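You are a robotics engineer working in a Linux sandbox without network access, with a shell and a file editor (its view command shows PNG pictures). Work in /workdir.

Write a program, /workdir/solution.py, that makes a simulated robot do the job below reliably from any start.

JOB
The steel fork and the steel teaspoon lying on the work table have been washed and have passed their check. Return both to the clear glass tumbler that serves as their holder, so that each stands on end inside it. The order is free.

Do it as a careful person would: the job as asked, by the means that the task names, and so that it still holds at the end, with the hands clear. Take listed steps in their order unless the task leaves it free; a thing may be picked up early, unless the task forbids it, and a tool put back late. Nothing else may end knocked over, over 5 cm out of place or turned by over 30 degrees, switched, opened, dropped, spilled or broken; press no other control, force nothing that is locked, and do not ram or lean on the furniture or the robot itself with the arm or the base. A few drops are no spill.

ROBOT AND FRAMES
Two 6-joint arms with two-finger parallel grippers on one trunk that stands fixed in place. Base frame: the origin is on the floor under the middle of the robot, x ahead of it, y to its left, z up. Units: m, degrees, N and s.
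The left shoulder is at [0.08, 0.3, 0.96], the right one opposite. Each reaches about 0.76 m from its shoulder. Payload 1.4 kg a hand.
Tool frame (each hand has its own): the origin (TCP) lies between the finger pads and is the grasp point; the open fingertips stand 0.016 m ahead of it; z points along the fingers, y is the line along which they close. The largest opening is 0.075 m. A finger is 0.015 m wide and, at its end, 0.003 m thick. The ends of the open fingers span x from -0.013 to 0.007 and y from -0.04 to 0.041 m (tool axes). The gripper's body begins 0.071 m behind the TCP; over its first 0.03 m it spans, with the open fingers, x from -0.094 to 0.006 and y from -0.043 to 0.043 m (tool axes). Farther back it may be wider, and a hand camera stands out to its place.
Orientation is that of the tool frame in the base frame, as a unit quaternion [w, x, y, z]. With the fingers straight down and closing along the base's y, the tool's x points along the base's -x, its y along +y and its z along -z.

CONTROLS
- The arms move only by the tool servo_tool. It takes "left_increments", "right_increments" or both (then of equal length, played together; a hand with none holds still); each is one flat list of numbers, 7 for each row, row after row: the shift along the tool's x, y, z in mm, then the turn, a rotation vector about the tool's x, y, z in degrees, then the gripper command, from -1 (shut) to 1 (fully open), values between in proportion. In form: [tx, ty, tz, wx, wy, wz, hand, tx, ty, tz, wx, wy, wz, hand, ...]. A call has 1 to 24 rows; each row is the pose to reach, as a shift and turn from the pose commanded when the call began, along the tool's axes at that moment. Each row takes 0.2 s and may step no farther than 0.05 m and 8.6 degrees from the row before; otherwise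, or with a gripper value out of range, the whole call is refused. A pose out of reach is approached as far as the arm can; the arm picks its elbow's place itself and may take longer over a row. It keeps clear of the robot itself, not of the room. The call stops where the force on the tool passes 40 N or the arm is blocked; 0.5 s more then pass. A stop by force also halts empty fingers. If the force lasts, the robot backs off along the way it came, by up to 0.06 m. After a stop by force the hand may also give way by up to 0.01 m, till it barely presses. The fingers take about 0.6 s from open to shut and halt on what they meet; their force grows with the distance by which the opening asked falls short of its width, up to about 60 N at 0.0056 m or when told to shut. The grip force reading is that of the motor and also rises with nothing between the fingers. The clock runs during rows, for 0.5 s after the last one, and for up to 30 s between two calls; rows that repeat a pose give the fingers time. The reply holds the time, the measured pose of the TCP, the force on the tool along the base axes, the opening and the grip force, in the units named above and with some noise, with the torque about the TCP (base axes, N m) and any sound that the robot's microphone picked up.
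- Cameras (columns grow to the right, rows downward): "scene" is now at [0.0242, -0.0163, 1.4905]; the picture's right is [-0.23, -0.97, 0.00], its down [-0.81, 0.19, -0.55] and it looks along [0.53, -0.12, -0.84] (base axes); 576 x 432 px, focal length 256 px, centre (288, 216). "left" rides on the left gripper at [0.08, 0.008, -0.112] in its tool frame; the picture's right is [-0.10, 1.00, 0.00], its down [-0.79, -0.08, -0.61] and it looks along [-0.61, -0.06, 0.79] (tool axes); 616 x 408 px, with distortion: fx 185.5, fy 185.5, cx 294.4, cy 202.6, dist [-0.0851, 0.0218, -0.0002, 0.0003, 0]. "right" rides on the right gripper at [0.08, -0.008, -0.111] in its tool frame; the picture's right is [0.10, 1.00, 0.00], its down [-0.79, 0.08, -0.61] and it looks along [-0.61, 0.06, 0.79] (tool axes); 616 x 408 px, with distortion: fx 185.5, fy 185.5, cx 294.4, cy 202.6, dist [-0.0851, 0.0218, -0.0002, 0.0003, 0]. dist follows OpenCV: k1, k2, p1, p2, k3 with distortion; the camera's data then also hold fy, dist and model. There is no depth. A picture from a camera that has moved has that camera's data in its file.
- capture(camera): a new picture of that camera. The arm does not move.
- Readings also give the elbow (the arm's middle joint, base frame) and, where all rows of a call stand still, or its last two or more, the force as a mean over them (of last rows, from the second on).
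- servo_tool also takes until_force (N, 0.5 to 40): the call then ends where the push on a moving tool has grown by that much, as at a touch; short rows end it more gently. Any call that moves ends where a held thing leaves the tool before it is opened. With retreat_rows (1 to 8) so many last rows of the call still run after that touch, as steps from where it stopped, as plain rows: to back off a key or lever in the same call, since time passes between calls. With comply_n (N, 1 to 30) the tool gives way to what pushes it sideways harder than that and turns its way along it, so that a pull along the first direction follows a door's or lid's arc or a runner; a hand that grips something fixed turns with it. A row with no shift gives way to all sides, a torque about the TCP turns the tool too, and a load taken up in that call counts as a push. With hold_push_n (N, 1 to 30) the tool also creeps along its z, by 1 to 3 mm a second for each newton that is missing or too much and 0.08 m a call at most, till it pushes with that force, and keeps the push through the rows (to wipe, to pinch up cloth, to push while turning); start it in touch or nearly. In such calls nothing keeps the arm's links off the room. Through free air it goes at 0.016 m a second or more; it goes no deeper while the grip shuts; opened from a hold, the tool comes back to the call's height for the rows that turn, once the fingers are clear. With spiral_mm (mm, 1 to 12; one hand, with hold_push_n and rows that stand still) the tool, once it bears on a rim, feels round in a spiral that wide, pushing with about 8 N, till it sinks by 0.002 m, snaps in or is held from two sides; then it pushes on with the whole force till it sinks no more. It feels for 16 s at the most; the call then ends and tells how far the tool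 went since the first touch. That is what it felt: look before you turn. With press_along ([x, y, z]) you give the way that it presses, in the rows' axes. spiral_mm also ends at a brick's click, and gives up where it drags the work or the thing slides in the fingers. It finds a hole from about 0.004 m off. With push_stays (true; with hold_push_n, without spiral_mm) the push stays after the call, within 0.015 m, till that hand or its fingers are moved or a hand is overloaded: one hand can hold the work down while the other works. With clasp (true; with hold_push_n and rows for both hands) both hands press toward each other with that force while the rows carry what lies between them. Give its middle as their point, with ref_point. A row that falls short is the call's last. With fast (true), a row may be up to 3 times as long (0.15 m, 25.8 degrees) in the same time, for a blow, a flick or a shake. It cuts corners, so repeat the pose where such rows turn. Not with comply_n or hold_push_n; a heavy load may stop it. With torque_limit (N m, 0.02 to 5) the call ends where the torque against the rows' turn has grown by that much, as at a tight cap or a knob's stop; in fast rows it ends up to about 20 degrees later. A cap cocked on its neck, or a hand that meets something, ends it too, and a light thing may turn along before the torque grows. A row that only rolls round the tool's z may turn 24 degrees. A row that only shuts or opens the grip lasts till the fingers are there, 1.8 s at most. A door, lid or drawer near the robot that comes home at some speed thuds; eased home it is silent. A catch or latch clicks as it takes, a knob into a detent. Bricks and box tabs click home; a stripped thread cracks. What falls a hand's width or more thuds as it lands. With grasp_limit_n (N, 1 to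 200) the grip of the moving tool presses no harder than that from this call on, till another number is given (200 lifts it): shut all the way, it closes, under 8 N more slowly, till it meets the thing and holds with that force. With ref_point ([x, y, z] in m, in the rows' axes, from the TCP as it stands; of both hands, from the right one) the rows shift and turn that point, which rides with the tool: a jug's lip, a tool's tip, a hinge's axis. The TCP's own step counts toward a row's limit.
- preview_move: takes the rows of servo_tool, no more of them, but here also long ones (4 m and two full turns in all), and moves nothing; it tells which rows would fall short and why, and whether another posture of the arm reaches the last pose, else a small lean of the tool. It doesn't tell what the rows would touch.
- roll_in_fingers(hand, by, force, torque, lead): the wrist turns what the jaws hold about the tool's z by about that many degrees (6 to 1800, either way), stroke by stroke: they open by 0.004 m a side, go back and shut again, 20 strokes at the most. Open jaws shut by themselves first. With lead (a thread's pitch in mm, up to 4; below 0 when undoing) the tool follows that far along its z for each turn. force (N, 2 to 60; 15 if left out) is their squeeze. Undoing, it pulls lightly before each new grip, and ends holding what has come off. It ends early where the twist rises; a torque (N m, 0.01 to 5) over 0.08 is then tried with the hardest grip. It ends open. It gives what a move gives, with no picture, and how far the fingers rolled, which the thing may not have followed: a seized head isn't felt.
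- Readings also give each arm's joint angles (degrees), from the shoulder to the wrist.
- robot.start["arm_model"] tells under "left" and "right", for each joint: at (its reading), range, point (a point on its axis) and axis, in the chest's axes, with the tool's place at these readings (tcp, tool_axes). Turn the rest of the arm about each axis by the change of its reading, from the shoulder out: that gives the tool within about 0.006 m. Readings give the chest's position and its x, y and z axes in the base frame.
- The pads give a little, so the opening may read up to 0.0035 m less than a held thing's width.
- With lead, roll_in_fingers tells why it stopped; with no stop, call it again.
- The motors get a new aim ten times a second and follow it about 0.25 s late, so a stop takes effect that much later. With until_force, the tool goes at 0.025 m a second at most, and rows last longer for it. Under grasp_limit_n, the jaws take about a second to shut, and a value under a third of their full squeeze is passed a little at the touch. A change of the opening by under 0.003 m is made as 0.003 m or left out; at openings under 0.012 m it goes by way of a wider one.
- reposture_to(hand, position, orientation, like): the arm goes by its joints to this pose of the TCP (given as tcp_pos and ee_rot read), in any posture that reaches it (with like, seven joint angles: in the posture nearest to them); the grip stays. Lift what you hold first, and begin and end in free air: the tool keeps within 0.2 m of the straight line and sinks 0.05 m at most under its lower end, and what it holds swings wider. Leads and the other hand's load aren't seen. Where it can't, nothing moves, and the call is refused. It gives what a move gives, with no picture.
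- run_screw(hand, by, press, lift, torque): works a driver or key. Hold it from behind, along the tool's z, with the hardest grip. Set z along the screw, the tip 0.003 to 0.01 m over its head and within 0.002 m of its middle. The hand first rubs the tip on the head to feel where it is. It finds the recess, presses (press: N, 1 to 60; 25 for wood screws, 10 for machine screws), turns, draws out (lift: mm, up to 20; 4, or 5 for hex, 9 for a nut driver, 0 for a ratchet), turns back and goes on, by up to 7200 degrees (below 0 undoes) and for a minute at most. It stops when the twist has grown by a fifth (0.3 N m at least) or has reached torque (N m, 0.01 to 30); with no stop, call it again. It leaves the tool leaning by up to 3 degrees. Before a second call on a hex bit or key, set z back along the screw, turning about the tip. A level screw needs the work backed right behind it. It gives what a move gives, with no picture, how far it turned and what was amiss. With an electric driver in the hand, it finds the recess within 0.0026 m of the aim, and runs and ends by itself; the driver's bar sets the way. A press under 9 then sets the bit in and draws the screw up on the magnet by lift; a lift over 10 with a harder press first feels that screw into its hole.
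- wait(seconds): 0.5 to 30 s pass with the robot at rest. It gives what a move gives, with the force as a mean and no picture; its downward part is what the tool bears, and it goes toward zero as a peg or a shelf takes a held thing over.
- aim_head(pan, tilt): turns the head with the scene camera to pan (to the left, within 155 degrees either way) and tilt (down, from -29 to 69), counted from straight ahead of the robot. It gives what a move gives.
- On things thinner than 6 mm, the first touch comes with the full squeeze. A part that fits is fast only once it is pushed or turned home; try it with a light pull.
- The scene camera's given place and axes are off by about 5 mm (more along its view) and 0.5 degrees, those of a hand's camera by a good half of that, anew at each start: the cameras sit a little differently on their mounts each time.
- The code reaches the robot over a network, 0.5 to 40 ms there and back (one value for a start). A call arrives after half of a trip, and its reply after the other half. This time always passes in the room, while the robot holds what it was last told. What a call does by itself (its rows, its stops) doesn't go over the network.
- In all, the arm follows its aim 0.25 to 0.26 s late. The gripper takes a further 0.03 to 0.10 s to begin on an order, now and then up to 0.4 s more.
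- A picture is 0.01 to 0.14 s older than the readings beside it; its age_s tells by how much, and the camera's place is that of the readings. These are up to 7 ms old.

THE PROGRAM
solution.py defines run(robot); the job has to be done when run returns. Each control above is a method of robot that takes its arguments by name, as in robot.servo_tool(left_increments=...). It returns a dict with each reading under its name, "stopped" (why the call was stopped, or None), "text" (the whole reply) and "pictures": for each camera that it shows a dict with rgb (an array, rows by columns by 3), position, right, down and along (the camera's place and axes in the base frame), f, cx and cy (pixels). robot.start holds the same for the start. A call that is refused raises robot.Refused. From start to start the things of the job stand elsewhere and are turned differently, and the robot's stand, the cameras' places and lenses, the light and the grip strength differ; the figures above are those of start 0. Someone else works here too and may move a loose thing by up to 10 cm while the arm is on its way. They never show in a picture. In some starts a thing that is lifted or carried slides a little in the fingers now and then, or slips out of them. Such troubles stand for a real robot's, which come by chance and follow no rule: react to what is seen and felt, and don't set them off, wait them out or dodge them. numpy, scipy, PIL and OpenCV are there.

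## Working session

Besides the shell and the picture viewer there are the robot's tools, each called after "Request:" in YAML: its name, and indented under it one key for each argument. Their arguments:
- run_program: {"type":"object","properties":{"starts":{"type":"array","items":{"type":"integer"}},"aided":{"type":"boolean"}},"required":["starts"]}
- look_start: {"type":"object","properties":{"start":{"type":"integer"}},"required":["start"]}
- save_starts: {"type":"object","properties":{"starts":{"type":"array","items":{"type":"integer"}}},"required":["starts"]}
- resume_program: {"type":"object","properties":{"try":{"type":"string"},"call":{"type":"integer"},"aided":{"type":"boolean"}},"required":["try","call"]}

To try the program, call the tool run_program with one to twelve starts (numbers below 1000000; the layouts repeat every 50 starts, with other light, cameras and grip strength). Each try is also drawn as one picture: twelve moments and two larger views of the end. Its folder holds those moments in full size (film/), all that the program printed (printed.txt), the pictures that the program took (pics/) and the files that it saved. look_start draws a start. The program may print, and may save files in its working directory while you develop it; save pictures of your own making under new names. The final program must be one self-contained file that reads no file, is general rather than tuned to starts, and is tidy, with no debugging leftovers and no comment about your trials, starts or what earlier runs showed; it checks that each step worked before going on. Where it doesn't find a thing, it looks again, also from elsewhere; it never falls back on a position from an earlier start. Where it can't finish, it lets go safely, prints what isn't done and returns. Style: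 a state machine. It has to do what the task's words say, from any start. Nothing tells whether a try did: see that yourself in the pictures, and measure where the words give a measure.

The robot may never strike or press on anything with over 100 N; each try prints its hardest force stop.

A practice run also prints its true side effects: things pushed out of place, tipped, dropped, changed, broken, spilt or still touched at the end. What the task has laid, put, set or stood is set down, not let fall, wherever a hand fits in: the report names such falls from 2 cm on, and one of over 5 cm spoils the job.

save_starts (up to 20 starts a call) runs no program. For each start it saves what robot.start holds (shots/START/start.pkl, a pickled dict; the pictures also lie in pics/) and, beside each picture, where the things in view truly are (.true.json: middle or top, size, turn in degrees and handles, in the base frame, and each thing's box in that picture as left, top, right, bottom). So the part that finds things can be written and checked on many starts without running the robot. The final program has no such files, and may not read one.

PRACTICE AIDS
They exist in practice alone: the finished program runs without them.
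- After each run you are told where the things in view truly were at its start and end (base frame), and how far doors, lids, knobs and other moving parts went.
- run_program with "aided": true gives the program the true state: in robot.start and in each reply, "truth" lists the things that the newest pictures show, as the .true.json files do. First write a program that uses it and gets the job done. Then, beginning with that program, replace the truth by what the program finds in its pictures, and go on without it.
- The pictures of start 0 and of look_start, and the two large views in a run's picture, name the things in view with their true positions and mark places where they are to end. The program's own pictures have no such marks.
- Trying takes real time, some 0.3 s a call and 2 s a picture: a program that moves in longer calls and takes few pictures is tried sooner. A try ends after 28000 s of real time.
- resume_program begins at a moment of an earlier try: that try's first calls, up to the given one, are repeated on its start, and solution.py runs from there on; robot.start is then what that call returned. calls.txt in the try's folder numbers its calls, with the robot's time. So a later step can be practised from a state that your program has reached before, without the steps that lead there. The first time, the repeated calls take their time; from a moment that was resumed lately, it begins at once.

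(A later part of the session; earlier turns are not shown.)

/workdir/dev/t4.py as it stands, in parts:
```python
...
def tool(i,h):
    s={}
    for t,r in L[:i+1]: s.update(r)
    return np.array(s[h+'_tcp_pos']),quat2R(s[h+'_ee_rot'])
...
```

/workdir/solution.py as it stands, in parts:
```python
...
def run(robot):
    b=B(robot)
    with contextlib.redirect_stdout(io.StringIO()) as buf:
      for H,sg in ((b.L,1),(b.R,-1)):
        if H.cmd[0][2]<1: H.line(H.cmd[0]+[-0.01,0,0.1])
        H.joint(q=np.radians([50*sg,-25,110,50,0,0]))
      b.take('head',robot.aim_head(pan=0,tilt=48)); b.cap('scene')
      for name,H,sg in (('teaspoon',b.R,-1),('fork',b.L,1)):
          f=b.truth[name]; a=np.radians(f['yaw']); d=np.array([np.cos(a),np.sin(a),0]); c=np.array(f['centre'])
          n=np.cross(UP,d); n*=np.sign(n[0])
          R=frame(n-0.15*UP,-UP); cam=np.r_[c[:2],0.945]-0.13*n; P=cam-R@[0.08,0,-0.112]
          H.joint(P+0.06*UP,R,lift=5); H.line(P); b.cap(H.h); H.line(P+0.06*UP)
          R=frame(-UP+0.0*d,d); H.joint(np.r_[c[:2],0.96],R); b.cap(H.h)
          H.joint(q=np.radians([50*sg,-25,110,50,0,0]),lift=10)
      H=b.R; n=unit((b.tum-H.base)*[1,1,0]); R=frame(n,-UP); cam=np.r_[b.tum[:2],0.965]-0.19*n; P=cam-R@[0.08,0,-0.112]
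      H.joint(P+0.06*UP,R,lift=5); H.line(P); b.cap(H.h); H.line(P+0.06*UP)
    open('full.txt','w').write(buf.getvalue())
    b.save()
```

View /workdir/dev/v.png

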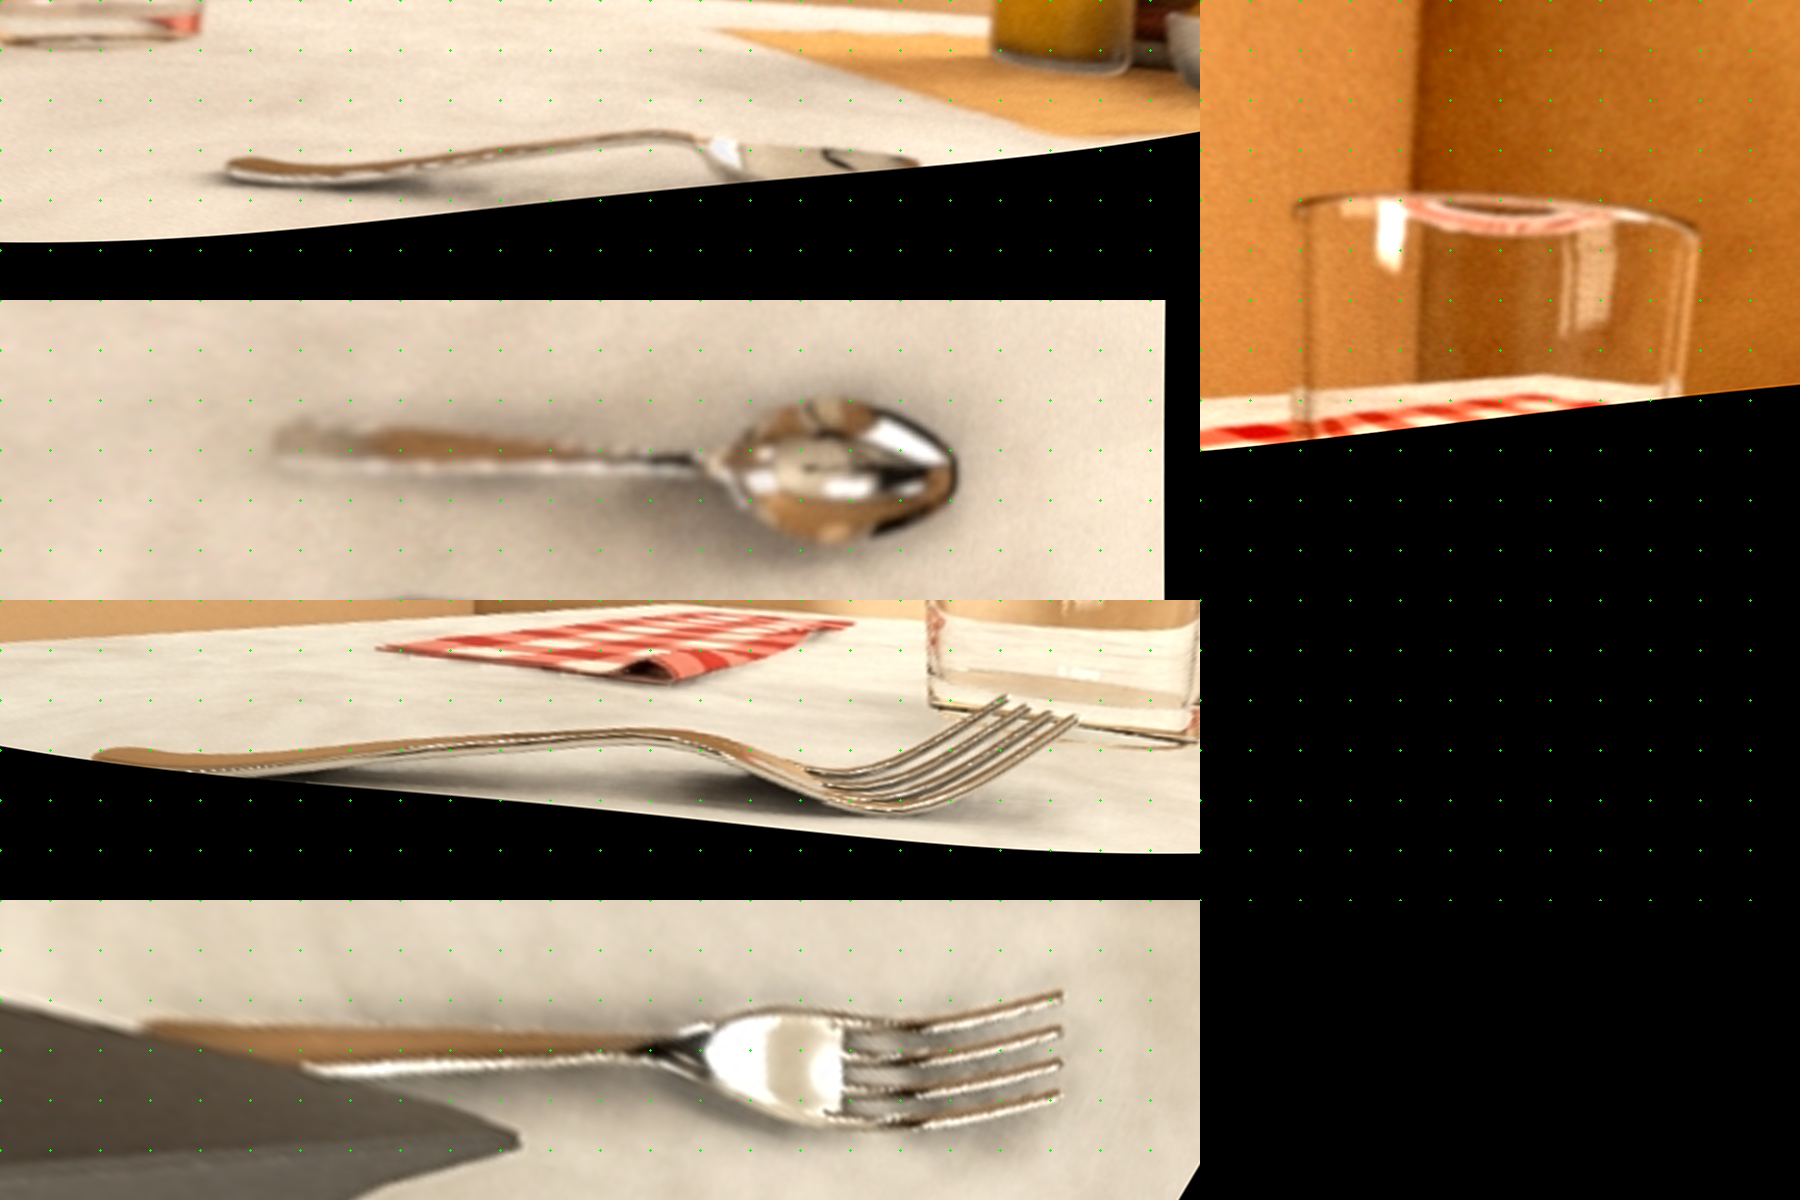

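```bash
mkdir -p /workdir/src; cd /workdir/src; cat > 10_head.py <<'E'
"""Stand the fork and the teaspoon, heads down, in the glass tumbler.

A piece is pinched by its handle, turned upright and lowered into the glass while the head
camera and the idle hand's camera watch it.  A piece that lies so that no hand can do this
in one go is first laid down in a better place.  Lengths are in metres, angles in radians.
"""
import itertools
import math
from dataclasses import dataclass

import cv2
import numpy as np
from scipy.spatial.transform import Rotation

UP = np.array([0.0, 0.0, 1.0])
DEG = math.pi / 180

TABLE_Z = 0.9
GLASS_FLOOR_Z = TABLE_Z + 0.012
RIM_Z = TABLE_Z + 0.092
RIM_RADIUS = 0.0385
BORE_RADIUS = 0.035


@dataclass(frozen=True)
class Shape:
    """A piece of cutlery as it lies; each station is a distance from the tip of its head."""
    name: str
    stations_mm: tuple
    widths_mm: tuple
    heights_mm: tuple
    carry_at: float     # station for carrying it level: near its balance, well off the table
    stand_at: float     # station for standing it up: keeps the fingers above the rim

    @property
    def length(self):
        return self.stations_mm[-1] / 1000

    def width(self, station):
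        return np.interp(station * 1000, self.stations_mm, self.widths_mm) / 1000

    def height(self, station):
        return np.interp(station * 1000, self.stations_mm, self.heights_mm) / 1000

    def points(self, station, across=0.0):
        """Points in its own frame: origin on the table under its middle, x to the head."""
        station, across = np.broadcast_arrays(station, across)
        return np.stack([self.length / 2 - station, across, self.height(station)], -1)

    def outline(self, count=21):
        """Left edge, spine and right edge at evenly spaced stations: (count, 3, 3)."""
        station = np.linspace(0, self.length, count)[:, None]
        return self.points(station, self.width(station) / 2 * [1, 0, -1])


SPOON = Shape("teaspoon",
              (0, 5, 12, 25, 35, 45, 51, 60, 90, 107, 120, 133, 140),
              (6, 16, 24, 29, 26, 13, 5, 4.5, 6.5, 7.5, 8, 8.5, 6),
              (10, 10, 10, 10, 11, 12, 12.5, 11.5, 6.3, 3.2, 1.6, 2, 3),
              carry_at=0.075, stand_at=0.101)
FORK = Shape("fork",
             (0, 15, 33, 45, 52, 60, 70, 80, 100, 120, 140, 170, 195),
             (22, 22, 23, 24, 25, 22, 13, 6, 6.5, 8, 9, 11, 9),
             (21, 9.5, 1.5, 3.5, 5.5, 8.3, 11.6, 12, 9.7, 7.3, 4.3, 1.7, 2.5),
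             carry_at=0.102, stand_at=0.126)


class Setback(Exception):
    """A step did not work out as planned."""


# ---------------------------------------------------------------- geometry

def unit(v):
    v = np.asarray(v, float)
    return v / np.linalg.norm(v, axis=-1, keepdims=True)


def turn(vector):
    """Rotation matrices from rotation vectors, for any leading shape."""
    vector = np.asarray(vector, float)
    return Rotation.from_rotvec(vector.reshape(-1, 3)).as_matrix().reshape(vector.shape + (3,))


def turn_about(axis, angle):
    return turn(np.asarray(angle, float)[..., None] * np.eye(3)["xyz".index(axis)])


def rotation_vector(matrix):
    return Rotation.from_matrix(matrix).as_rotvec()


def level(azimuth):
    """The horizontal unit vector of this azimuth."""
    azimuth = np.asarray(azimuth, float)
    return np.stack([np.cos(azimuth), np.sin(azimuth), 0 * azimuth], -1)


def azimuth_of(v):
    return np.arctan2(v[..., 1], v[..., 0])


def flat_distance(a, b):
    return np.hypot(a[..., 0] - b[..., 0], a[..., 1] - b[..., 1])


def grid(*axes):
    """All combinations of the values, as one flat array for each axis."""
    return [a.ravel() for a in np.meshgrid(*axes, indexing="ij")]


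def spread(half_range, step):
    count = round(half_range / step)
    return np.arange(-count, count + 1) * step


@dataclass
class Pose:
    """A frame, or an array of frames."""
    p: np.ndarray
    R: np.ndarray

    def __getitem__(self, index):
        return Pose(self.p[index], self.R[index])

    def __matmul__(self, other):
        return Pose(self.p + (self.R @ other.p[..., None])[..., 0], self.R @ other.R)

    def inverse(self):
        back = np.swapaxes(self.R, -1, -2)
        return Pose(-(back @ self.p[..., None])[..., 0], back)

    def place(self, points):
        """Points (n, 3) of this frame in the outer frame: (..., n, 3)."""
        return self.p[..., None, :] + points @ np.swapaxes(self.R, -1, -2)

    def moved(self, shift):
        return Pose(self.p + shift, self.R)


def lying(x, y, heading):
    """The frame of a piece that lies on the table."""
    x, y, heading = np.broadcast_arrays(x, y, heading)
    return Pose(np.stack([x, y, np.full(x.shape, TABLE_Z)], -1), turn_about("z", heading))


def aimed(azimuth, pitch, roll=0.0):
    """Tool axes that point along an azimuth, pitched down, with the hand's camera below."""
    return (turn_about("z", azimuth) @ turn_about("y", math.pi / 2 + np.asarray(pitch))
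            @ turn_about("z", roll))


E
cat > 30_arm.py <<'E'
# ---------------------------------------------------------------- arms

SHOULDER_OFFSET, UPPER_ARM, FOREARM, WRIST_LINK = 0.02, 0.264, 0.2523, 0.074
FOREARM_BEND = math.atan2(0.06, 0.245)
TCP_FROM_WRIST = np.array([0.044, 0.0, 0.166])
JOINT_LOW = np.array([-140, -86, 15, -86.5, -84, -116]) * DEG
JOINT_HIGH = np.array([140, 116, 170, 86.5, 84, 116]) * DEG
FULL_OPENING = 0.075
FINGER_REACH = 0.016
FINGER_HALF_WIDTH = 0.007
CAMERA_IN_TOOL = np.array([0.08, 0.0, -0.112])

# Spheres (x, y, z, radius) in the tool frame that cover the hand, from the fingertips back.
HAND_SPHERES = np.array(
    [(x, side * y, z, radius) for x, y, z, radius in
     [(0.0, 0.015, 0.009, 0.007), (-0.003, 0.022, -0.02, 0.01), (-0.035, 0.02, -0.025, 0.012),
      (-0.005, 0.04, -0.05, 0.013), (-0.08, 0.035, -0.068, 0.014)] for side in (1, -1)]
    + [(-0.044, 0, -0.07, 0.04), (-0.044, 0, -0.12, 0.042), (-0.044, 0, -0.175, 0.05),
       (-0.044, 0, -0.24, 0.05), (0.04, 0, -0.117, 0.01), (0.085, 0, -0.118, 0.018)])
FINGERTIPS = 2


class Hand:
    """One arm: its kinematics, its readings and its moves.

    Joints are counted alike for both arms: yaw, shoulder, elbow, wrist pitch, swing, roll.
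    """

    def __init__(self, robot, name):
        self.robot = robot
        self.name = name
        self.side = 1 if name == "left" else -1
        self.base = np.array([0.06, 0.3 * self.side, 0.96])
        self.parked = np.array([50 * self.side, -25, 110, 50, 0, 0]) * DEG
        self.reading = robot.start
        self.commanded = self.pose
        self.opening = FULL_OPENING

    @property
    def pose(self):
        w, x, y, z = self.reading[self.name + "_ee_rot"]
        return Pose(np.array(self.reading[self.name + "_tcp_pos"], float),
                    Rotation.from_quat([x, y, z, w]).as_matrix())

    @property
    def gap(self):
        return self.reading[self.name + "_width"]

    def forward(self, joints):
        yaw, shoulder, elbow, pitch, swing, roll = np.moveaxis(joints, -1, 0)

        def link(angle):
            return np.sin(angle)[..., None] * level(yaw) + np.cos(angle)[..., None] * UP

        total = shoulder + elbow + pitch
        wrist = (self.base + SHOULDER_OFFSET * level(yaw) + UPPER_ARM * link(shoulder)
                 + FOREARM * link(shoulder + elbow - FOREARM_BEND) + WRIST_LINK * link(total))
        axes = (turn_about("z", yaw) @ turn_about("y", total) @ turn_about("x", -swing)
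                @ turn_about("z", roll))
        return Pose(wrist + axes @ TCP_FROM_WRIST, axes)

    def joints_for(self, pose):
        """The elbow-up joints for poses, and how far each pose is inside the arm's limits."""
        wrist = pose.p - pose.R @ TCP_FROM_WRIST - self.base
        yaw = azimuth_of(wrist)
        out, x, z = level(yaw), pose.R[..., 0], pose.R[..., 2]
        swing = np.arcsin(np.clip(np.cross(out, z)[..., 2], -1, 1))
        total = np.arctan2((z * out).sum(-1), z[..., 2])
        ahead = (wrist * out).sum(-1) - SHOULDER_OFFSET - WRIST_LINK * np.sin(total)
        above = wrist[..., 2] - WRIST_LINK * np.cos(total)
        span = np.hypot(ahead, above)
        fold = np.arccos(np.clip((span ** 2 - UPPER_ARM ** 2 - FOREARM ** 2)
                                 / (2 * UPPER_ARM * FOREARM), -1, 1))
        shoulder = np.arctan2(ahead, above) - np.arctan2(FOREARM * np.sin(fold),
                                                         UPPER_ARM + FOREARM * np.cos(fold))
        elbow = fold + FOREARM_BEND
        pitch = (total - shoulder - elbow + math.pi) % math.tau - math.pi
        unrolled = np.cos(total)[..., None] * out - np.sin(total)[..., None] * UP
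        roll = np.arctan2((x * np.cross(z, unrolled)).sum(-1), (x * unrolled).sum(-1))
        joints = np.stack([yaw, shoulder, elbow, pitch, swing, roll], -1)
        to_stops = np.minimum(joints - JOINT_LOW, JOINT_HIGH - joints).min(-1)
        return joints, np.minimum(UPPER_ARM + FOREARM - span, 0.12 * to_stops)

    def spare_reach(self, pose):
        return self.joints_for(pose)[1]

    def play(self, poses, **options):
        """Command the poses, one a row.  Returns why the robot stopped, if it did."""
        grip = 2 * self.opening / FULL_OPENING - 1
        for first in range(0, len(poses), 24):
            rows, batch = [], poses[first:first + 24]
            for pose in batch:
                step = self.commanded.inverse() @ pose
                rows += [*(1000 * step.p), *(rotation_vector(step.R) / DEG), grip]
            self.reading = self.robot.servo_tool(
                **{self.name + "_increments": [float(v) for v in rows]}, **options)
            if self.reading["stopped"]:
                self.commanded = self.pose
                return self.reading["stopped"]
            lag = np.linalg.norm(self.pose.p - batch[-1].p)
            fell_short = any("out of reach" in key for key in self.reading) and lag > 0.012
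            self.commanded = self.pose if fell_short else batch[-1]
        return None

    def glide(self, goal, pace=0.012, **options):
        """Move in a straight line, by `pace` a row."""
        start = self.commanded
        twist = rotation_vector(start.R.T @ goal.R)
        rows = math.ceil(max(np.linalg.norm(goal.p - start.p) / pace,
                             np.linalg.norm(twist) / (4 * DEG), 1))
        return self.play([Pose(start.p + t * (goal.p - start.p), start.R @ turn(t * twist))
                          for t in np.arange(1, rows + 1) / rows], **options)

    def settle(self, goal, tolerance=0.0025):
        """Glide to a pose and make up for the distance by which the soft joints miss it."""
        stopped = self.glide(goal)
        for _ in range(3):
            miss = goal.p - self.pose.p
            aim = self.commanded.moved(miss)
            if (stopped or np.linalg.norm(miss) < tolerance or self.spare_reach(aim) < 0
                    or np.linalg.norm(aim.p - goal.p) > 0.015):
                break
            stopped = self.glide(aim)
        return stopped

    def follow(self, joint_path):
        """Move along a finely sampled path of joints, starting and ending gently."""
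        path = self.forward(joint_path)
        twists = rotation_vector(np.swapaxes(path.R[:-1], 1, 2) @ path.R[1:])
        effort = np.maximum(np.linalg.norm(np.diff(path.p, axis=0), axis=1) / 0.03,
                            np.linalg.norm(twists, axis=1) / (6 * DEG))
        effort = np.r_[0, np.cumsum(effort)]
        speeds = np.ones(math.ceil(effort[-1]) + 1)
        speeds[[0, -1]] = 0.5
        marks = np.interp(np.cumsum(speeds) / speeds.sum() * effort[-1], effort,
                          np.arange(len(effort)))
        joints = np.stack([np.interp(marks, np.arange(len(effort)), column)
                           for column in joint_path.T], -1)
        return self.play([self.forward(row) for row in joints])

    def touch_down(self, pose, push):
        """Sink on a pose and past it till the table holds the hand `push` above its aim."""
        if self.glide(pose.moved(0.004 * UP), pace=0.008):
            return False
        stalled = 0.0
        for _ in range(9):
            before = self.pose.p[2]
            if self.glide(self.commanded.moved(-0.004 * UP)):
                return False
            sunk = before - self.pose.p[2]
            stalled = stalled + 0.004 - sunk if sunk < 0.003 else 0.0
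            lag = self.pose.p[2] - self.commanded.p[2]
            if stalled > 0.003 and lag > push:
                return True
        return False

    def set_opening(self, opening, rows=4, sink=0.0, **options):
        self.opening = opening
        return self.play([self.commanded.moved(-sink * min(1, row / 2) * UP)
                          for row in range(1, rows + 1)], **options)


E
cat > 40_plan.py <<'E'
# ---------------------------------------------------------------- planning

HOVER = 0.032           # height over a grasp from which the hand looks, and to which it lifts
GRASP_OPENING = 0.036
RIM_GAP = 0.03          # height of the hanging head over the rim while it is aimed
STAND_OFF = 0.13        # distance from the glass at which the upright piece waits
EXTRA_MOVE_COST = 3.0


@dataclass
class Obstacles:
    """What a hand has to keep off: the table, the glass and some spheres (x, y, z, radius)."""
    glass: np.ndarray
    spheres: np.ndarray

    def off_things(self, points, radii):
        out = flat_distance(points, self.glass) - RIM_RADIUS - 0.002
        up = points[..., 2] - RIM_Z
        gap = np.where((out > 0) & (up > 0), np.hypot(out, up), np.maximum(out, up))
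        for sphere in self.spheres:
            gap = np.minimum(gap, np.linalg.norm(points - sphere[:3], axis=-1) - sphere[3])
        return (gap - radii).min(-1)

    @staticmethod
    def off_table(points, radii):
        return (points[..., 2] - TABLE_Z - radii).min(-1)


def spheres_around(points, radius):
    return np.c_[points, np.broadcast_to(radius, len(points))]


def find_path(hand, goal_joints, obstacles, load=None):
    """The shortest of a family of arched joint paths that keeps clear; None if none does."""
    body = HAND_SPHERES if load is None else np.r_[HAND_SPHERES, load]
    start = hand.joints_for(hand.commanded)[0]
    arches = np.zeros((140, 6))
    arches[:, 1:4] = np.transpose(grid([0, -4, -8, -14, -22, -32, -45], [0, -12, 12, -25, 25],
                                       [0, -15, 15, -35])) * DEG

    def paths(arch, count):
        t = np.linspace(0, 1, count)[:, None]
        joints = start + (goal_joints - start) * t * t * (3 - 2 * t)
        return np.clip(joints + arch[..., None, :] * np.sin(math.pi * t),
                       np.minimum(JOINT_LOW, start), np.maximum(JOINT_HIGH, start))

    poses = hand.forward(paths(arches, 40))
    points = poses.place(body[:, :3])
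    travelled = np.linalg.norm(np.diff(points, axis=1), axis=-1).mean(-1).cumsum(-1)
    travelled = np.pad(travelled, ((0, 0), (1, 0)))
    cost, blocked = travelled[:, -1].copy(), False
    for gap, margin in ((obstacles.off_table(points, body[:, 3]), 0.035),
                        (obstacles.off_things(points, body[:, 3]), 0.04)):
        wanted = np.minimum(margin, np.minimum(
            gap[:, :1] + 0.2 * travelled, gap[:, -1:] + 0.2 * (travelled[:, -1:] - travelled)))
        lack = (wanted - gap).max(-1)
        cost += 30 * np.maximum(lack, 0)
        blocked = blocked | (lack > 0.022)
    if blocked.all():
        return None
    return paths(arches[np.argmin(np.where(blocked, np.inf, cost))], 200)


@dataclass
class Grasp:
    """A pinch across the handle.

    `tool` is the tool's pose in the piece's frame with the fingertips on the table.
    """
    hand: Hand
    station: float
    tool: Pose
    awkwardness: float

    @classmethod
    def of(cls, hand, shape, station, tilt, bank, camera_side=1):
        """Tilt turns the fingers to the camera's side; bank turns them round the handle."""
        axes = (np.diag([camera_side, -camera_side, -1.0]) @ turn_about("x", bank)
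                @ turn_about("y", tilt))
        depth = (shape.height(station) - FINGER_HALF_WIDTH * abs(axes[2, 0])) / -axes[2, 2]
        tcp = shape.points(station) + (depth - FINGER_REACH) * axes[:, 2]
        awkwardness = (bank / (18 * DEG)) ** 2 + (tilt / (35 * DEG)) ** 2 + 0.2 * (camera_side < 0)
        return cls(hand, station, Pose(tcp, axes), awkwardness)

    @property
    def open_dip(self):
        """How much lower than when shut the lower of the open fingertips reaches."""
        return abs(self.tool.R[2, 1]) * (GRASP_OPENING - 0.006) / 2

    def cost(self, places, obstacles, margin):
        """The cost of this grasp for each place of the piece; infinite where it cannot be."""
        poses = places @ self.tool
        spare = np.minimum(self.hand.spare_reach(poses),
                           self.hand.spare_reach(poses.moved(HOVER * UP)))
        cost = np.full(len(spare), np.inf)
        near = spare > margin
        points = poses[near].place(HAND_SPHERES[:, :3])
        room = obstacles.off_things(points, HAND_SPHERES[:, 3])
        over = obstacles.off_table(points[:, FINGERTIPS:], HAND_SPHERES[FINGERTIPS:, 3])
        cost[near] = np.where(
            (room > 0.004 + margin) & (over > 0.005),
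            self.awkwardness + np.exp(-spare[near] / 0.006) + 4 * np.exp(-room / 0.012), np.inf)
        return cost


@dataclass
class Hold:
    """A piece in a hand: its frame in the tool's, and how far the fingertips are off their
    reading (the wrist sags under the hand's weight)."""
    hand: Hand
    shape: Shape
    station: float
    piece: Pose
    sag: np.ndarray

    def spheres(self):
        station = np.linspace(0, self.shape.length, 9)
        return spheres_around(self.piece.place(self.shape.points(station)),
                              self.shape.width(station) / 3)

    def hand_points(self):
        share = 1 + (HAND_SPHERES[:, 2:3] - FINGER_REACH) / 0.256
        return HAND_SPHERES[:, :3] + share * self.sag

    def tool_for(self, tip, axes):
        """The tool pose with these axes that puts the tip of the head there."""
        return Pose(tip - axes @ self.piece.place(self.shape.points([0.0]))[0], axes)


@dataclass
class Insertion:
    """The tool's poses with the head over the glass, and with the piece standing in it."""
    above: Pose
    inside: Pose
    cost: float


def plan_insertion(hold, glass, standing):
    """How to stand a held piece so that it nearly leans on the rim; None if out of reach."""
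    hand, outline = hold.hand, hold.piece.place(hold.shape.outline().reshape(-1, 3))
    azimuth = azimuth_of(glass - hand.base)
    pitch, roll, ahead, aside = grid(np.arange(-18, 50, 3) * DEG, spread(21, 7) * DEG,
                                     spread(0.018, 0.0045), spread(0.0135, 0.0045))
    tips = (np.r_[glass[:2], GLASS_FLOOR_Z + 0.002] + ahead[:, None] * level(azimuth)
            + aside[:, None] * level(azimuth + math.pi / 2))
    poses = hold.tool_for(tips, aimed(azimuth, pitch, roll))

    hand_points = poses.place(hold.hand_points())
    lowest = hand_points[..., 2] - HAND_SPHERES[:, 3]
    drop = np.maximum.reduce([RIM_Z + 0.008 - lowest[:, :4].min(-1),
                              TABLE_Z + 0.016 - lowest.min(-1), 0 * pitch])
    poses = poses.moved(drop[:, None] * UP)
    points = poses.place(outline)
    to_wall = BORE_RADIUS - flat_distance(points, glass)
    head_room = np.where(points[..., 2] < RIM_Z - 0.035, to_wall, 1).min(-1)
    rim_room = np.where(points[..., 2] < RIM_Z + 0.004, to_wall, 1).min(-1)
    pinch = poses.place(hold.piece.place(hold.shape.points([hold.station])))[:, 0]
    lean = np.arccos(unit(pinch - points[:, 1])[:, 2])
    spare = hand.spare_reach(poses)
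    cost = ((drop / 0.006) ** 2 + 3 * np.exp(-head_room / 0.005) + ((rim_room - 0.007) / 0.008) ** 2
            + ((lean - 18 * DEG) / (16 * DEG)) ** 2 + 0.3 * (roll / (21 * DEG)) ** 2
            + 2 * np.exp(-spare / 0.004))
    for other in standing:
        swept = points[:, :outline.shape[0] * 2 // 3]
        apart = np.hypot(flat_distance(swept[:, :, None], other),
                         np.maximum(swept[:, :, None, 2] - other[:, 2], 0)).min((1, 2))
        cost += 4 * np.exp(-apart / 0.007)
    cost[(drop > 0.018) | (head_room < 0.005) | (rim_room < 0.003) | (spare < 0.001)] = np.inf

    for best in np.argsort(cost)[:400]:
        if cost[best] == np.inf:
            break
        inside = poses[best]
        head = points[best, :15].mean(0)
        for relief in np.arange(0, 25, 4) * DEG:
            axes = aimed(azimuth, pitch[best] - relief, roll[best])
            above = Pose(head - axes @ outline[:15].mean(0), axes)
            above = above.moved((RIM_Z + RIM_GAP - above.place(outline)[:, 2].min()) * UP)
            if hand.spare_reach(above) > 0.003:
                return Insertion(above, inside, cost[best] + relief / (20 * DEG))
    return None


def stand_grasps(hand, shape, glass, standing):
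    """Grasps from which this hand can stand the piece in the glass, with that step's cost."""
    for tilt in np.array([-5, 3, 11, 19, 26]) * DEG:
        grasps = [Grasp.of(hand, shape, shape.stand_at, tilt, bank * DEG) for bank in (0, -8, 8)]
        hold = Hold(hand, shape, shape.stand_at, grasps[0].tool.inverse(), np.zeros(3))
        insertion = plan_insertion(hold, glass, standing)
        if insertion:
            yield from ((grasp, insertion.cost) for grasp in grasps)


def plan_grasp(hands, shape, place, lay_places, obstacles, standing):
    """The next grasp on the cheapest way to the glass, by up to two moves on the table.

    Returns the grasp and the place at which to lay the piece (None: stand it in the glass).
    """
    finals = [entry for hand in hands
              for entry in stand_grasps(hand, shape, obstacles.glass, standing)]
    if not finals:
        raise Setback("the glass is out of reach")
    here = place[None]
    direct = [grasp.cost(here, obstacles, 0.001)[0] + rest for grasp, rest in finals]
    best_cost, best = min(direct), (finals[int(np.argmin(direct))][0], None)
    if best_cost < min(rest for _, rest in finals) + EXTRA_MOVE_COST:
        return best

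    carries = [Grasp.of(hand, shape, shape.carry_at, tilt * DEG, bank * DEG, side)
               for hand, side, tilt, bank in itertools.product(
                   hands, (1, -1), (-40, -30, -20, -10, 0, 12, 24), spread(40, 10))]
    laying = np.array([grasp.cost(lay_places, obstacles, 0.002) for grasp in carries])
    to_go = np.min([grasp.cost(lay_places, obstacles, 0.007) + rest for grasp, rest in finals], 0)
    onward = (laying + to_go).min(1, keepdims=True, initial=np.inf)
    to_go = np.minimum(to_go, (laying + onward).min(0) + EXTRA_MOVE_COST + 0.5)
    twist = np.abs(azimuth_of(lay_places.R[:, :, 0] @ place.R))
    to_go += 2 * flat_distance(lay_places.p, place.p) + 0.15 * twist
    for grasp, costs in zip(carries, laying + to_go):
        cost = grasp.cost(here, obstacles, 0.001)[0] + costs.min(initial=np.inf) + EXTRA_MOVE_COST
        if cost < best_cost:
            best_cost, best = cost, (grasp, lay_places[np.argmin(costs)])
    if best_cost == np.inf:
        raise Setback(f"no hand can get at the {shape.name}")
    return best


def plan_lookout(hand, worker, glass, attempt):
    """Joints with which the idle hand's camera sees the worker's piece from the side."""
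    approach = azimuth_of(glass - worker.base)
    angle, distance, height = grid(np.arange(40, 100, 5) * DEG, np.arange(0.28, 0.46, 0.02),
                                   np.arange(0.17, 0.28, 0.02))
    azimuth = approach - hand.side * angle
    eye = np.r_[glass[:2], TABLE_Z] - distance[:, None] * level(azimuth) + height[:, None] * UP
    axes = aimed(azimuth, np.arctan2(eye[:, 2] - RIM_Z, distance))
    joints, spare = hand.joints_for(Pose(eye - axes @ CAMERA_IN_TOOL, axes))
    wanted_angle, wanted_height = ((70, 0.2), (55, 0.25), (85, 0.23))[attempt % 3]
    cost = (((angle / DEG - wanted_angle) / 15) ** 2 + ((distance - 0.29) / 0.05) ** 2
            + ((height - wanted_height) / 0.04) ** 2 + np.where(spare > 0.01, 0, np.inf))
    if cost.min() == np.inf:
        raise Setback("the idle hand cannot look at the glass")
    return joints[np.argmin(cost)]


E
cat > ../dev/aided_job.py <<'E'
import pickle, time
np.set_printoptions(precision=4,suppress=True,linewidth=200)
class Spy:
    def __init__(s,robot):
        s.r=robot; s.start=robot.start; s.Refused=robot.Refused; s.log=[('start',{},robot.start)]; s.truth={}; s.note(robot.start); s.f=open('calls_log.txt','w'); s.n=0
    def note(s,r):
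        for t in r.get('truth',[]):
            if 'centre' in t: s.truth[t['name']]=t
            elif t['name']=='tumbler': s.truth['floor']=t
    def __getattr__(s,k):
        def f(**kw):
            r=getattr(s.r,k)(**kw); s.note(r); s.n+=1; s.log.append((k,kw,r))
            h='left' if 'left_increments' in kw else 'right'
            if k=='servo_tool': print(s.n,h,len(kw[h+'_increments'])//7,r['time'],r[h+'_tcp_pos'],r[h+'_wrist_force'],r[h+'_width'],r[h+'_finger_force'],r['stopped'],[(a,b) for a,b in r.items() if 'reach' in a or 'heard' in a],[(n[0],t['centre'],t['yaw'],t['tilt'],t['foot_top_z']) for n,t in s.truth.items() if n in('fork','teaspoon')],s.truth.get('floor',{}).get('top'),file=s.f,flush=True)
            else: print(s.n,k,kw,file=s.f,flush=True)
            if k=='servo_tool' and (r['stopped'] or 'heard' in r or any('reach' in a for a in r)): print('   !!',s.n,r['stopped'],r.get('heard'),[b for a,b in r.items() if 'reach' in a])
            return r
        return f
def run(robot):
    robot=Spy(robot)
    try: job(robot)
    finally: pickle.dump(robot.log,open('log.pkl','wb'))
def job(robot):
    hands=[Hand(robot,'left'),Hand(robot,'right')]; T=robot.truth
    def mark(tag,**kw): robot.log.append(('mark',dict(tag=tag,**kw),{}))
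    def cap(c,tag,**kw): mark(tag,**kw); robot.capture(camera=c)
    def glass(): return np.array(T['floor']['top'])
    def place(sh): t=T[sh.name]; return lying(t['centre'][0],t['centre'][1],t['yaw']*DEG)
    def line(sh):
        t=T[sh.name]; c=np.array(t['centre']); d=unit(c-t['handles'][0]); return c+np.linspace(.5,-.5,15)[:,None]*sh.length*d
    done=[]
    def obst(sh):
        sp=[spheres_around(line(o),0.012) for o in (SPOON,FORK) if o is not sh]
        return Obstacles(glass(),np.concatenate(sp))
    def go(h,q,sh,hold=None):
        p=find_path(h,q,obst(sh),hold.spheres() if hold else None)
        if p is None: raise Setback('no path')
        return h.follow(p)
    for h in hands:
        if h.pose.p[2]<0.97: h.glide(h.commanded.moved(np.array([-0.01,0,0.99-h.pose.p[2]])),pace=0.02)
        go(h,h.parked,None)
    robot.aim_head(pan=0,tilt=48)
    edge=T.get('cutlery drawer',T.get('utensil drawer'))['handles'][0][0]+0.02; left=T['utensil drawer']['handles'][0][1]+0.92 if 'utensil drawer' in T else 0.27
    for sh in (SPOON,FORK):
      for it in range(7):
        cap('scene','survey'); pl=place(sh); ob=obst(sh)
        x,y,hd=grid(np.arange(0.34,0.66,0.03),spread(0.39,0.03),np.arange(24)*15*DEG); LP=lying(x,y,hd)
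        pts=LP.place(sh.points(np.linspace(0,sh.length,5)))
        ok=(pts[...,0]>edge+0.05).all(-1)&(pts[...,1]<left-0.05).all(-1)&~((pts[...,0]>edge+0.19)&((pts[...,1]>left-0.27)|(pts[...,1]<left-0.62))).any(-1)&(ob.off_things(pts,0)>0.04)
        t0=time.time(); standing=[line(o) for o in done]
        g,lay=plan_grasp(hands,sh,pl,LP[ok],ob,standing); h=g.hand; o=hands[hands[0] is h]
        print(sh.name,'at',pl.p,round(azimuth_of(pl.R[:,0])/DEG),h.name,'z',g.tool.R[:,2].round(2),'side',round(g.tool.R[0,0]),'lay',None if lay is None else (lay.p,round(azimuth_of(lay.R[:,0])/DEG)),'%.1fs'%(time.time()-t0))
        h.opening=GRASP_OPENING
        go(h,h.joints_for((pl@g.tool).moved(HOVER*UP))[0],sh); cap(h.name,'hover',shape=sh.name,station=g.station)
        p2=place(sh)
        if np.linalg.norm(p2.p-pl.p)>0.01: print('  moved',p2.p-pl.p); go(h,h.parked,sh); continue
        tgt=pl@g.tool
        ok=h.touch_down(tgt.moved(g.open_dip*UP),0.010); zc=h.pose.p[2]-tgt.p[2]
        cap(h.name,'down',shape=sh.name,station=g.station)
        h.set_opening(0,rows=6,sink=g.open_dip,grasp_limit_n=30); w=h.gap; contact=h.pose
        st=h.glide(tgt.moved(HOVER*UP),pace=0.008); t=T[sh.name]
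        print('  touch',ok,'zc %.1f'%(zc*1000),'w',w,h.gap,'tilt',t['tilt'],t['foot_top_z'])
        if st or h.gap<0.001: h.set_opening(GRASP_OPENING); go(h,h.parked,sh); continue
        cap(h.name,'lifted',shape=sh.name,station=g.station)
        hold=Hold(h,sh,g.station,g.tool.inverse(),np.zeros(3))
        if lay is not None:
            tg=lay@g.tool; st=go(h,h.joints_for(tg.moved(HOVER*UP))[0],sh,hold)
            if not st:
                ok=h.touch_down(tg,0.006); t=T[sh.name]; print('  lay',ok,t['tilt'],t['foot_top_z'])
            h.set_opening(0.024); h.glide(tg.moved(HOVER*UP)); t=T[sh.name]; print('  laid',t['centre'],t['yaw'],t['tilt'])
            go(h,h.parked,None); continue
        ins=plan_insertion(hold,glass(),standing); back=-STAND_OFF*unit((glass()-h.base)*[1,1,0])
        st=go(h,h.joints_for(ins.above.moved(back))[0],sh,hold)
        if not st:
            go(o,plan_lookout(o,h,glass(),0),sh); cap(o.name,'ref'); 
            ins=plan_insertion(hold,glass(),standing)
            st=h.glide(ins.above,pace=0.02)
        for k in range(2):
            if st: break
            kw=dict(shape=sh.name,hand=h.name,station=g.station,tool=(h.pose.p,h.pose.R),piece=(g.tool.inverse().p,g.tool.inverse().R))
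            cap('scene','aim',**kw); cap(o.name,'aim',**kw)
            nom=(h.pose@g.tool.inverse()).place(np.array([[0,0,0.011 if sh is FORK else 0.007]]))[0]; dl=h.pose.R.T@(T[sh.name]['centre']-nom)
            hold=Hold(h,sh,g.station,g.tool.inverse().moved(dl),dl); ins=plan_insertion(hold,glass(),standing)
            print('  offset',(dl*1000).round(0),'cost %.2f'%ins.cost,'q',(h.joints_for(ins.inside)[0]/DEG).round(0))
            st=h.settle(ins.above)
        if st: h.set_opening(GRASP_OPENING); go(o,o.parked,None); go(h,h.parked,None); continue
        g0=glass(); aim=ins.inside.moved(h.commanded.p-h.pose.p)
        st=h.glide(ins.inside.moved(0.02*UP),pace=0.01); st=st or h.settle(ins.inside); t=T[sh.name]
        print('  inside',st,'miss',((h.pose.p-ins.inside.p)*1000).round(0),'rel',((t['centre']-glass())*1000).round(0),t['tilt'],t['foot_top_z'],'glass',((glass()-g0)*1000).round(0))
        kw['tool']=(h.pose.p,h.pose.R); cap('scene','inside',**kw); cap(o.name,'inside',**kw)
        h.set_opening(0.024); t=T[sh.name]; print('  open rel',((t['centre']-glass())*1000).round(0),t['tilt'],t['foot_top_z'])
        h.glide(h.commanded.moved(0.015*UP+0.12*back),pace=0.008); h.glide(h.commanded.moved(0.03*UP+0.6*back))
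        t=T[sh.name]; print('  final rel',((t['centre']-glass())*1000).round(0),t['tilt'],t['foot_top_z'],'glass',((glass()-g0)*1000).round(0),'lean',round(np.arccos(unit(line(sh)[-1]-line(sh)[0])[2])/DEG))
        done.append(sh); go(h,h.parked,None); cap('scene','stood',shape=sh.name); cap(o.name,'stood',shape=sh.name); go(o,o.parked,None)
        break
E
cd /workdir; cat src/10_head.py src/30_arm.py src/40_plan.py > dev/m.py; cat > dev/t7.py <<'E'
from m import *
import pickle
class R: start=pickle.load(open('/workdir/shots/0/start.pkl','rb'))
h=Hand(R,'left'); q=np.random.uniform(-1,1,(5,6))+[0,0,1.4,0,0,0]
print(np.abs(h.joints_for(h.forward(q))[0]-q).max(), h.joints_for(h.pose)[0]/DEG)
import time
for sh in (SPOON,FORK):
 for gl in ([0.55,0.1,0.912],[0.7,0,0.912],[0.76,0,.912],[0.783,0.016,0.912]):
  gl=np.array(gl); t=time.time(); print(sh.name,gl,[round(c,1) for g,c in stand_grasps(h,sh,gl,[])][::3],time.time()-t)
E
python3 dev/t7.py; cat dev/m.py dev/aided_job.py > solution.py
```

```text
3.1415926535897967 [ -0.31987839   7.67010567 117.71696625  55.30059681   0.22877085
   0.25170175]
teaspoon [0.55  0.1   0.912] [np.float64(0.1), np.float64(0.1), np.float64(0.1), np.float64(0.1), np.float64(0.3)] 0.16895008087158203
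teaspoon [0.7   0.    0.912] [np.float64(0.5), np.float64(0.7), np.float64(0.8), np.float64(0.3), np.float64(0.2)] 0.13349485397338867
teaspoon [0.76  0.    0.912] [np.float64(1.2), np.float64(0.9), np.float64(0.7), np.float64(0.3), np.float64(0.4)] 0.13216114044189453
teaspoon [0.783 0.016 0.912] [np.float64(2.7), np.float64(1.3), np.float64(0.9), np.float64(0.5), np.float64(0.6)] 0.13192439079284668
fork [0.55  0.1   0.912] [np.float64(0.4), np.float64(0.3), np.float64(0.1), np.float64(0.1), np.float64(0.1)] 0.1280968189239502
fork [0.7   0.    0.912] [np.float64(0.4), np.float64(0.3), np.float64(0.1), np.float64(0.1), np.float64(0.1)] 0.12781310081481934
fork [0.76  0.    0.912] [np.float64(0.6), np.float64(0.3), np.float64(0.1), np.float64(0.1), np.float64(0.1)] 0.13391971588134766
fork [0.783 0.016 0.912] [np.float64(0.9), np.float64(0.5), np.float64(0.1), np.float64(0.1), np.float64(0.3)] 0.13077878952026367
```

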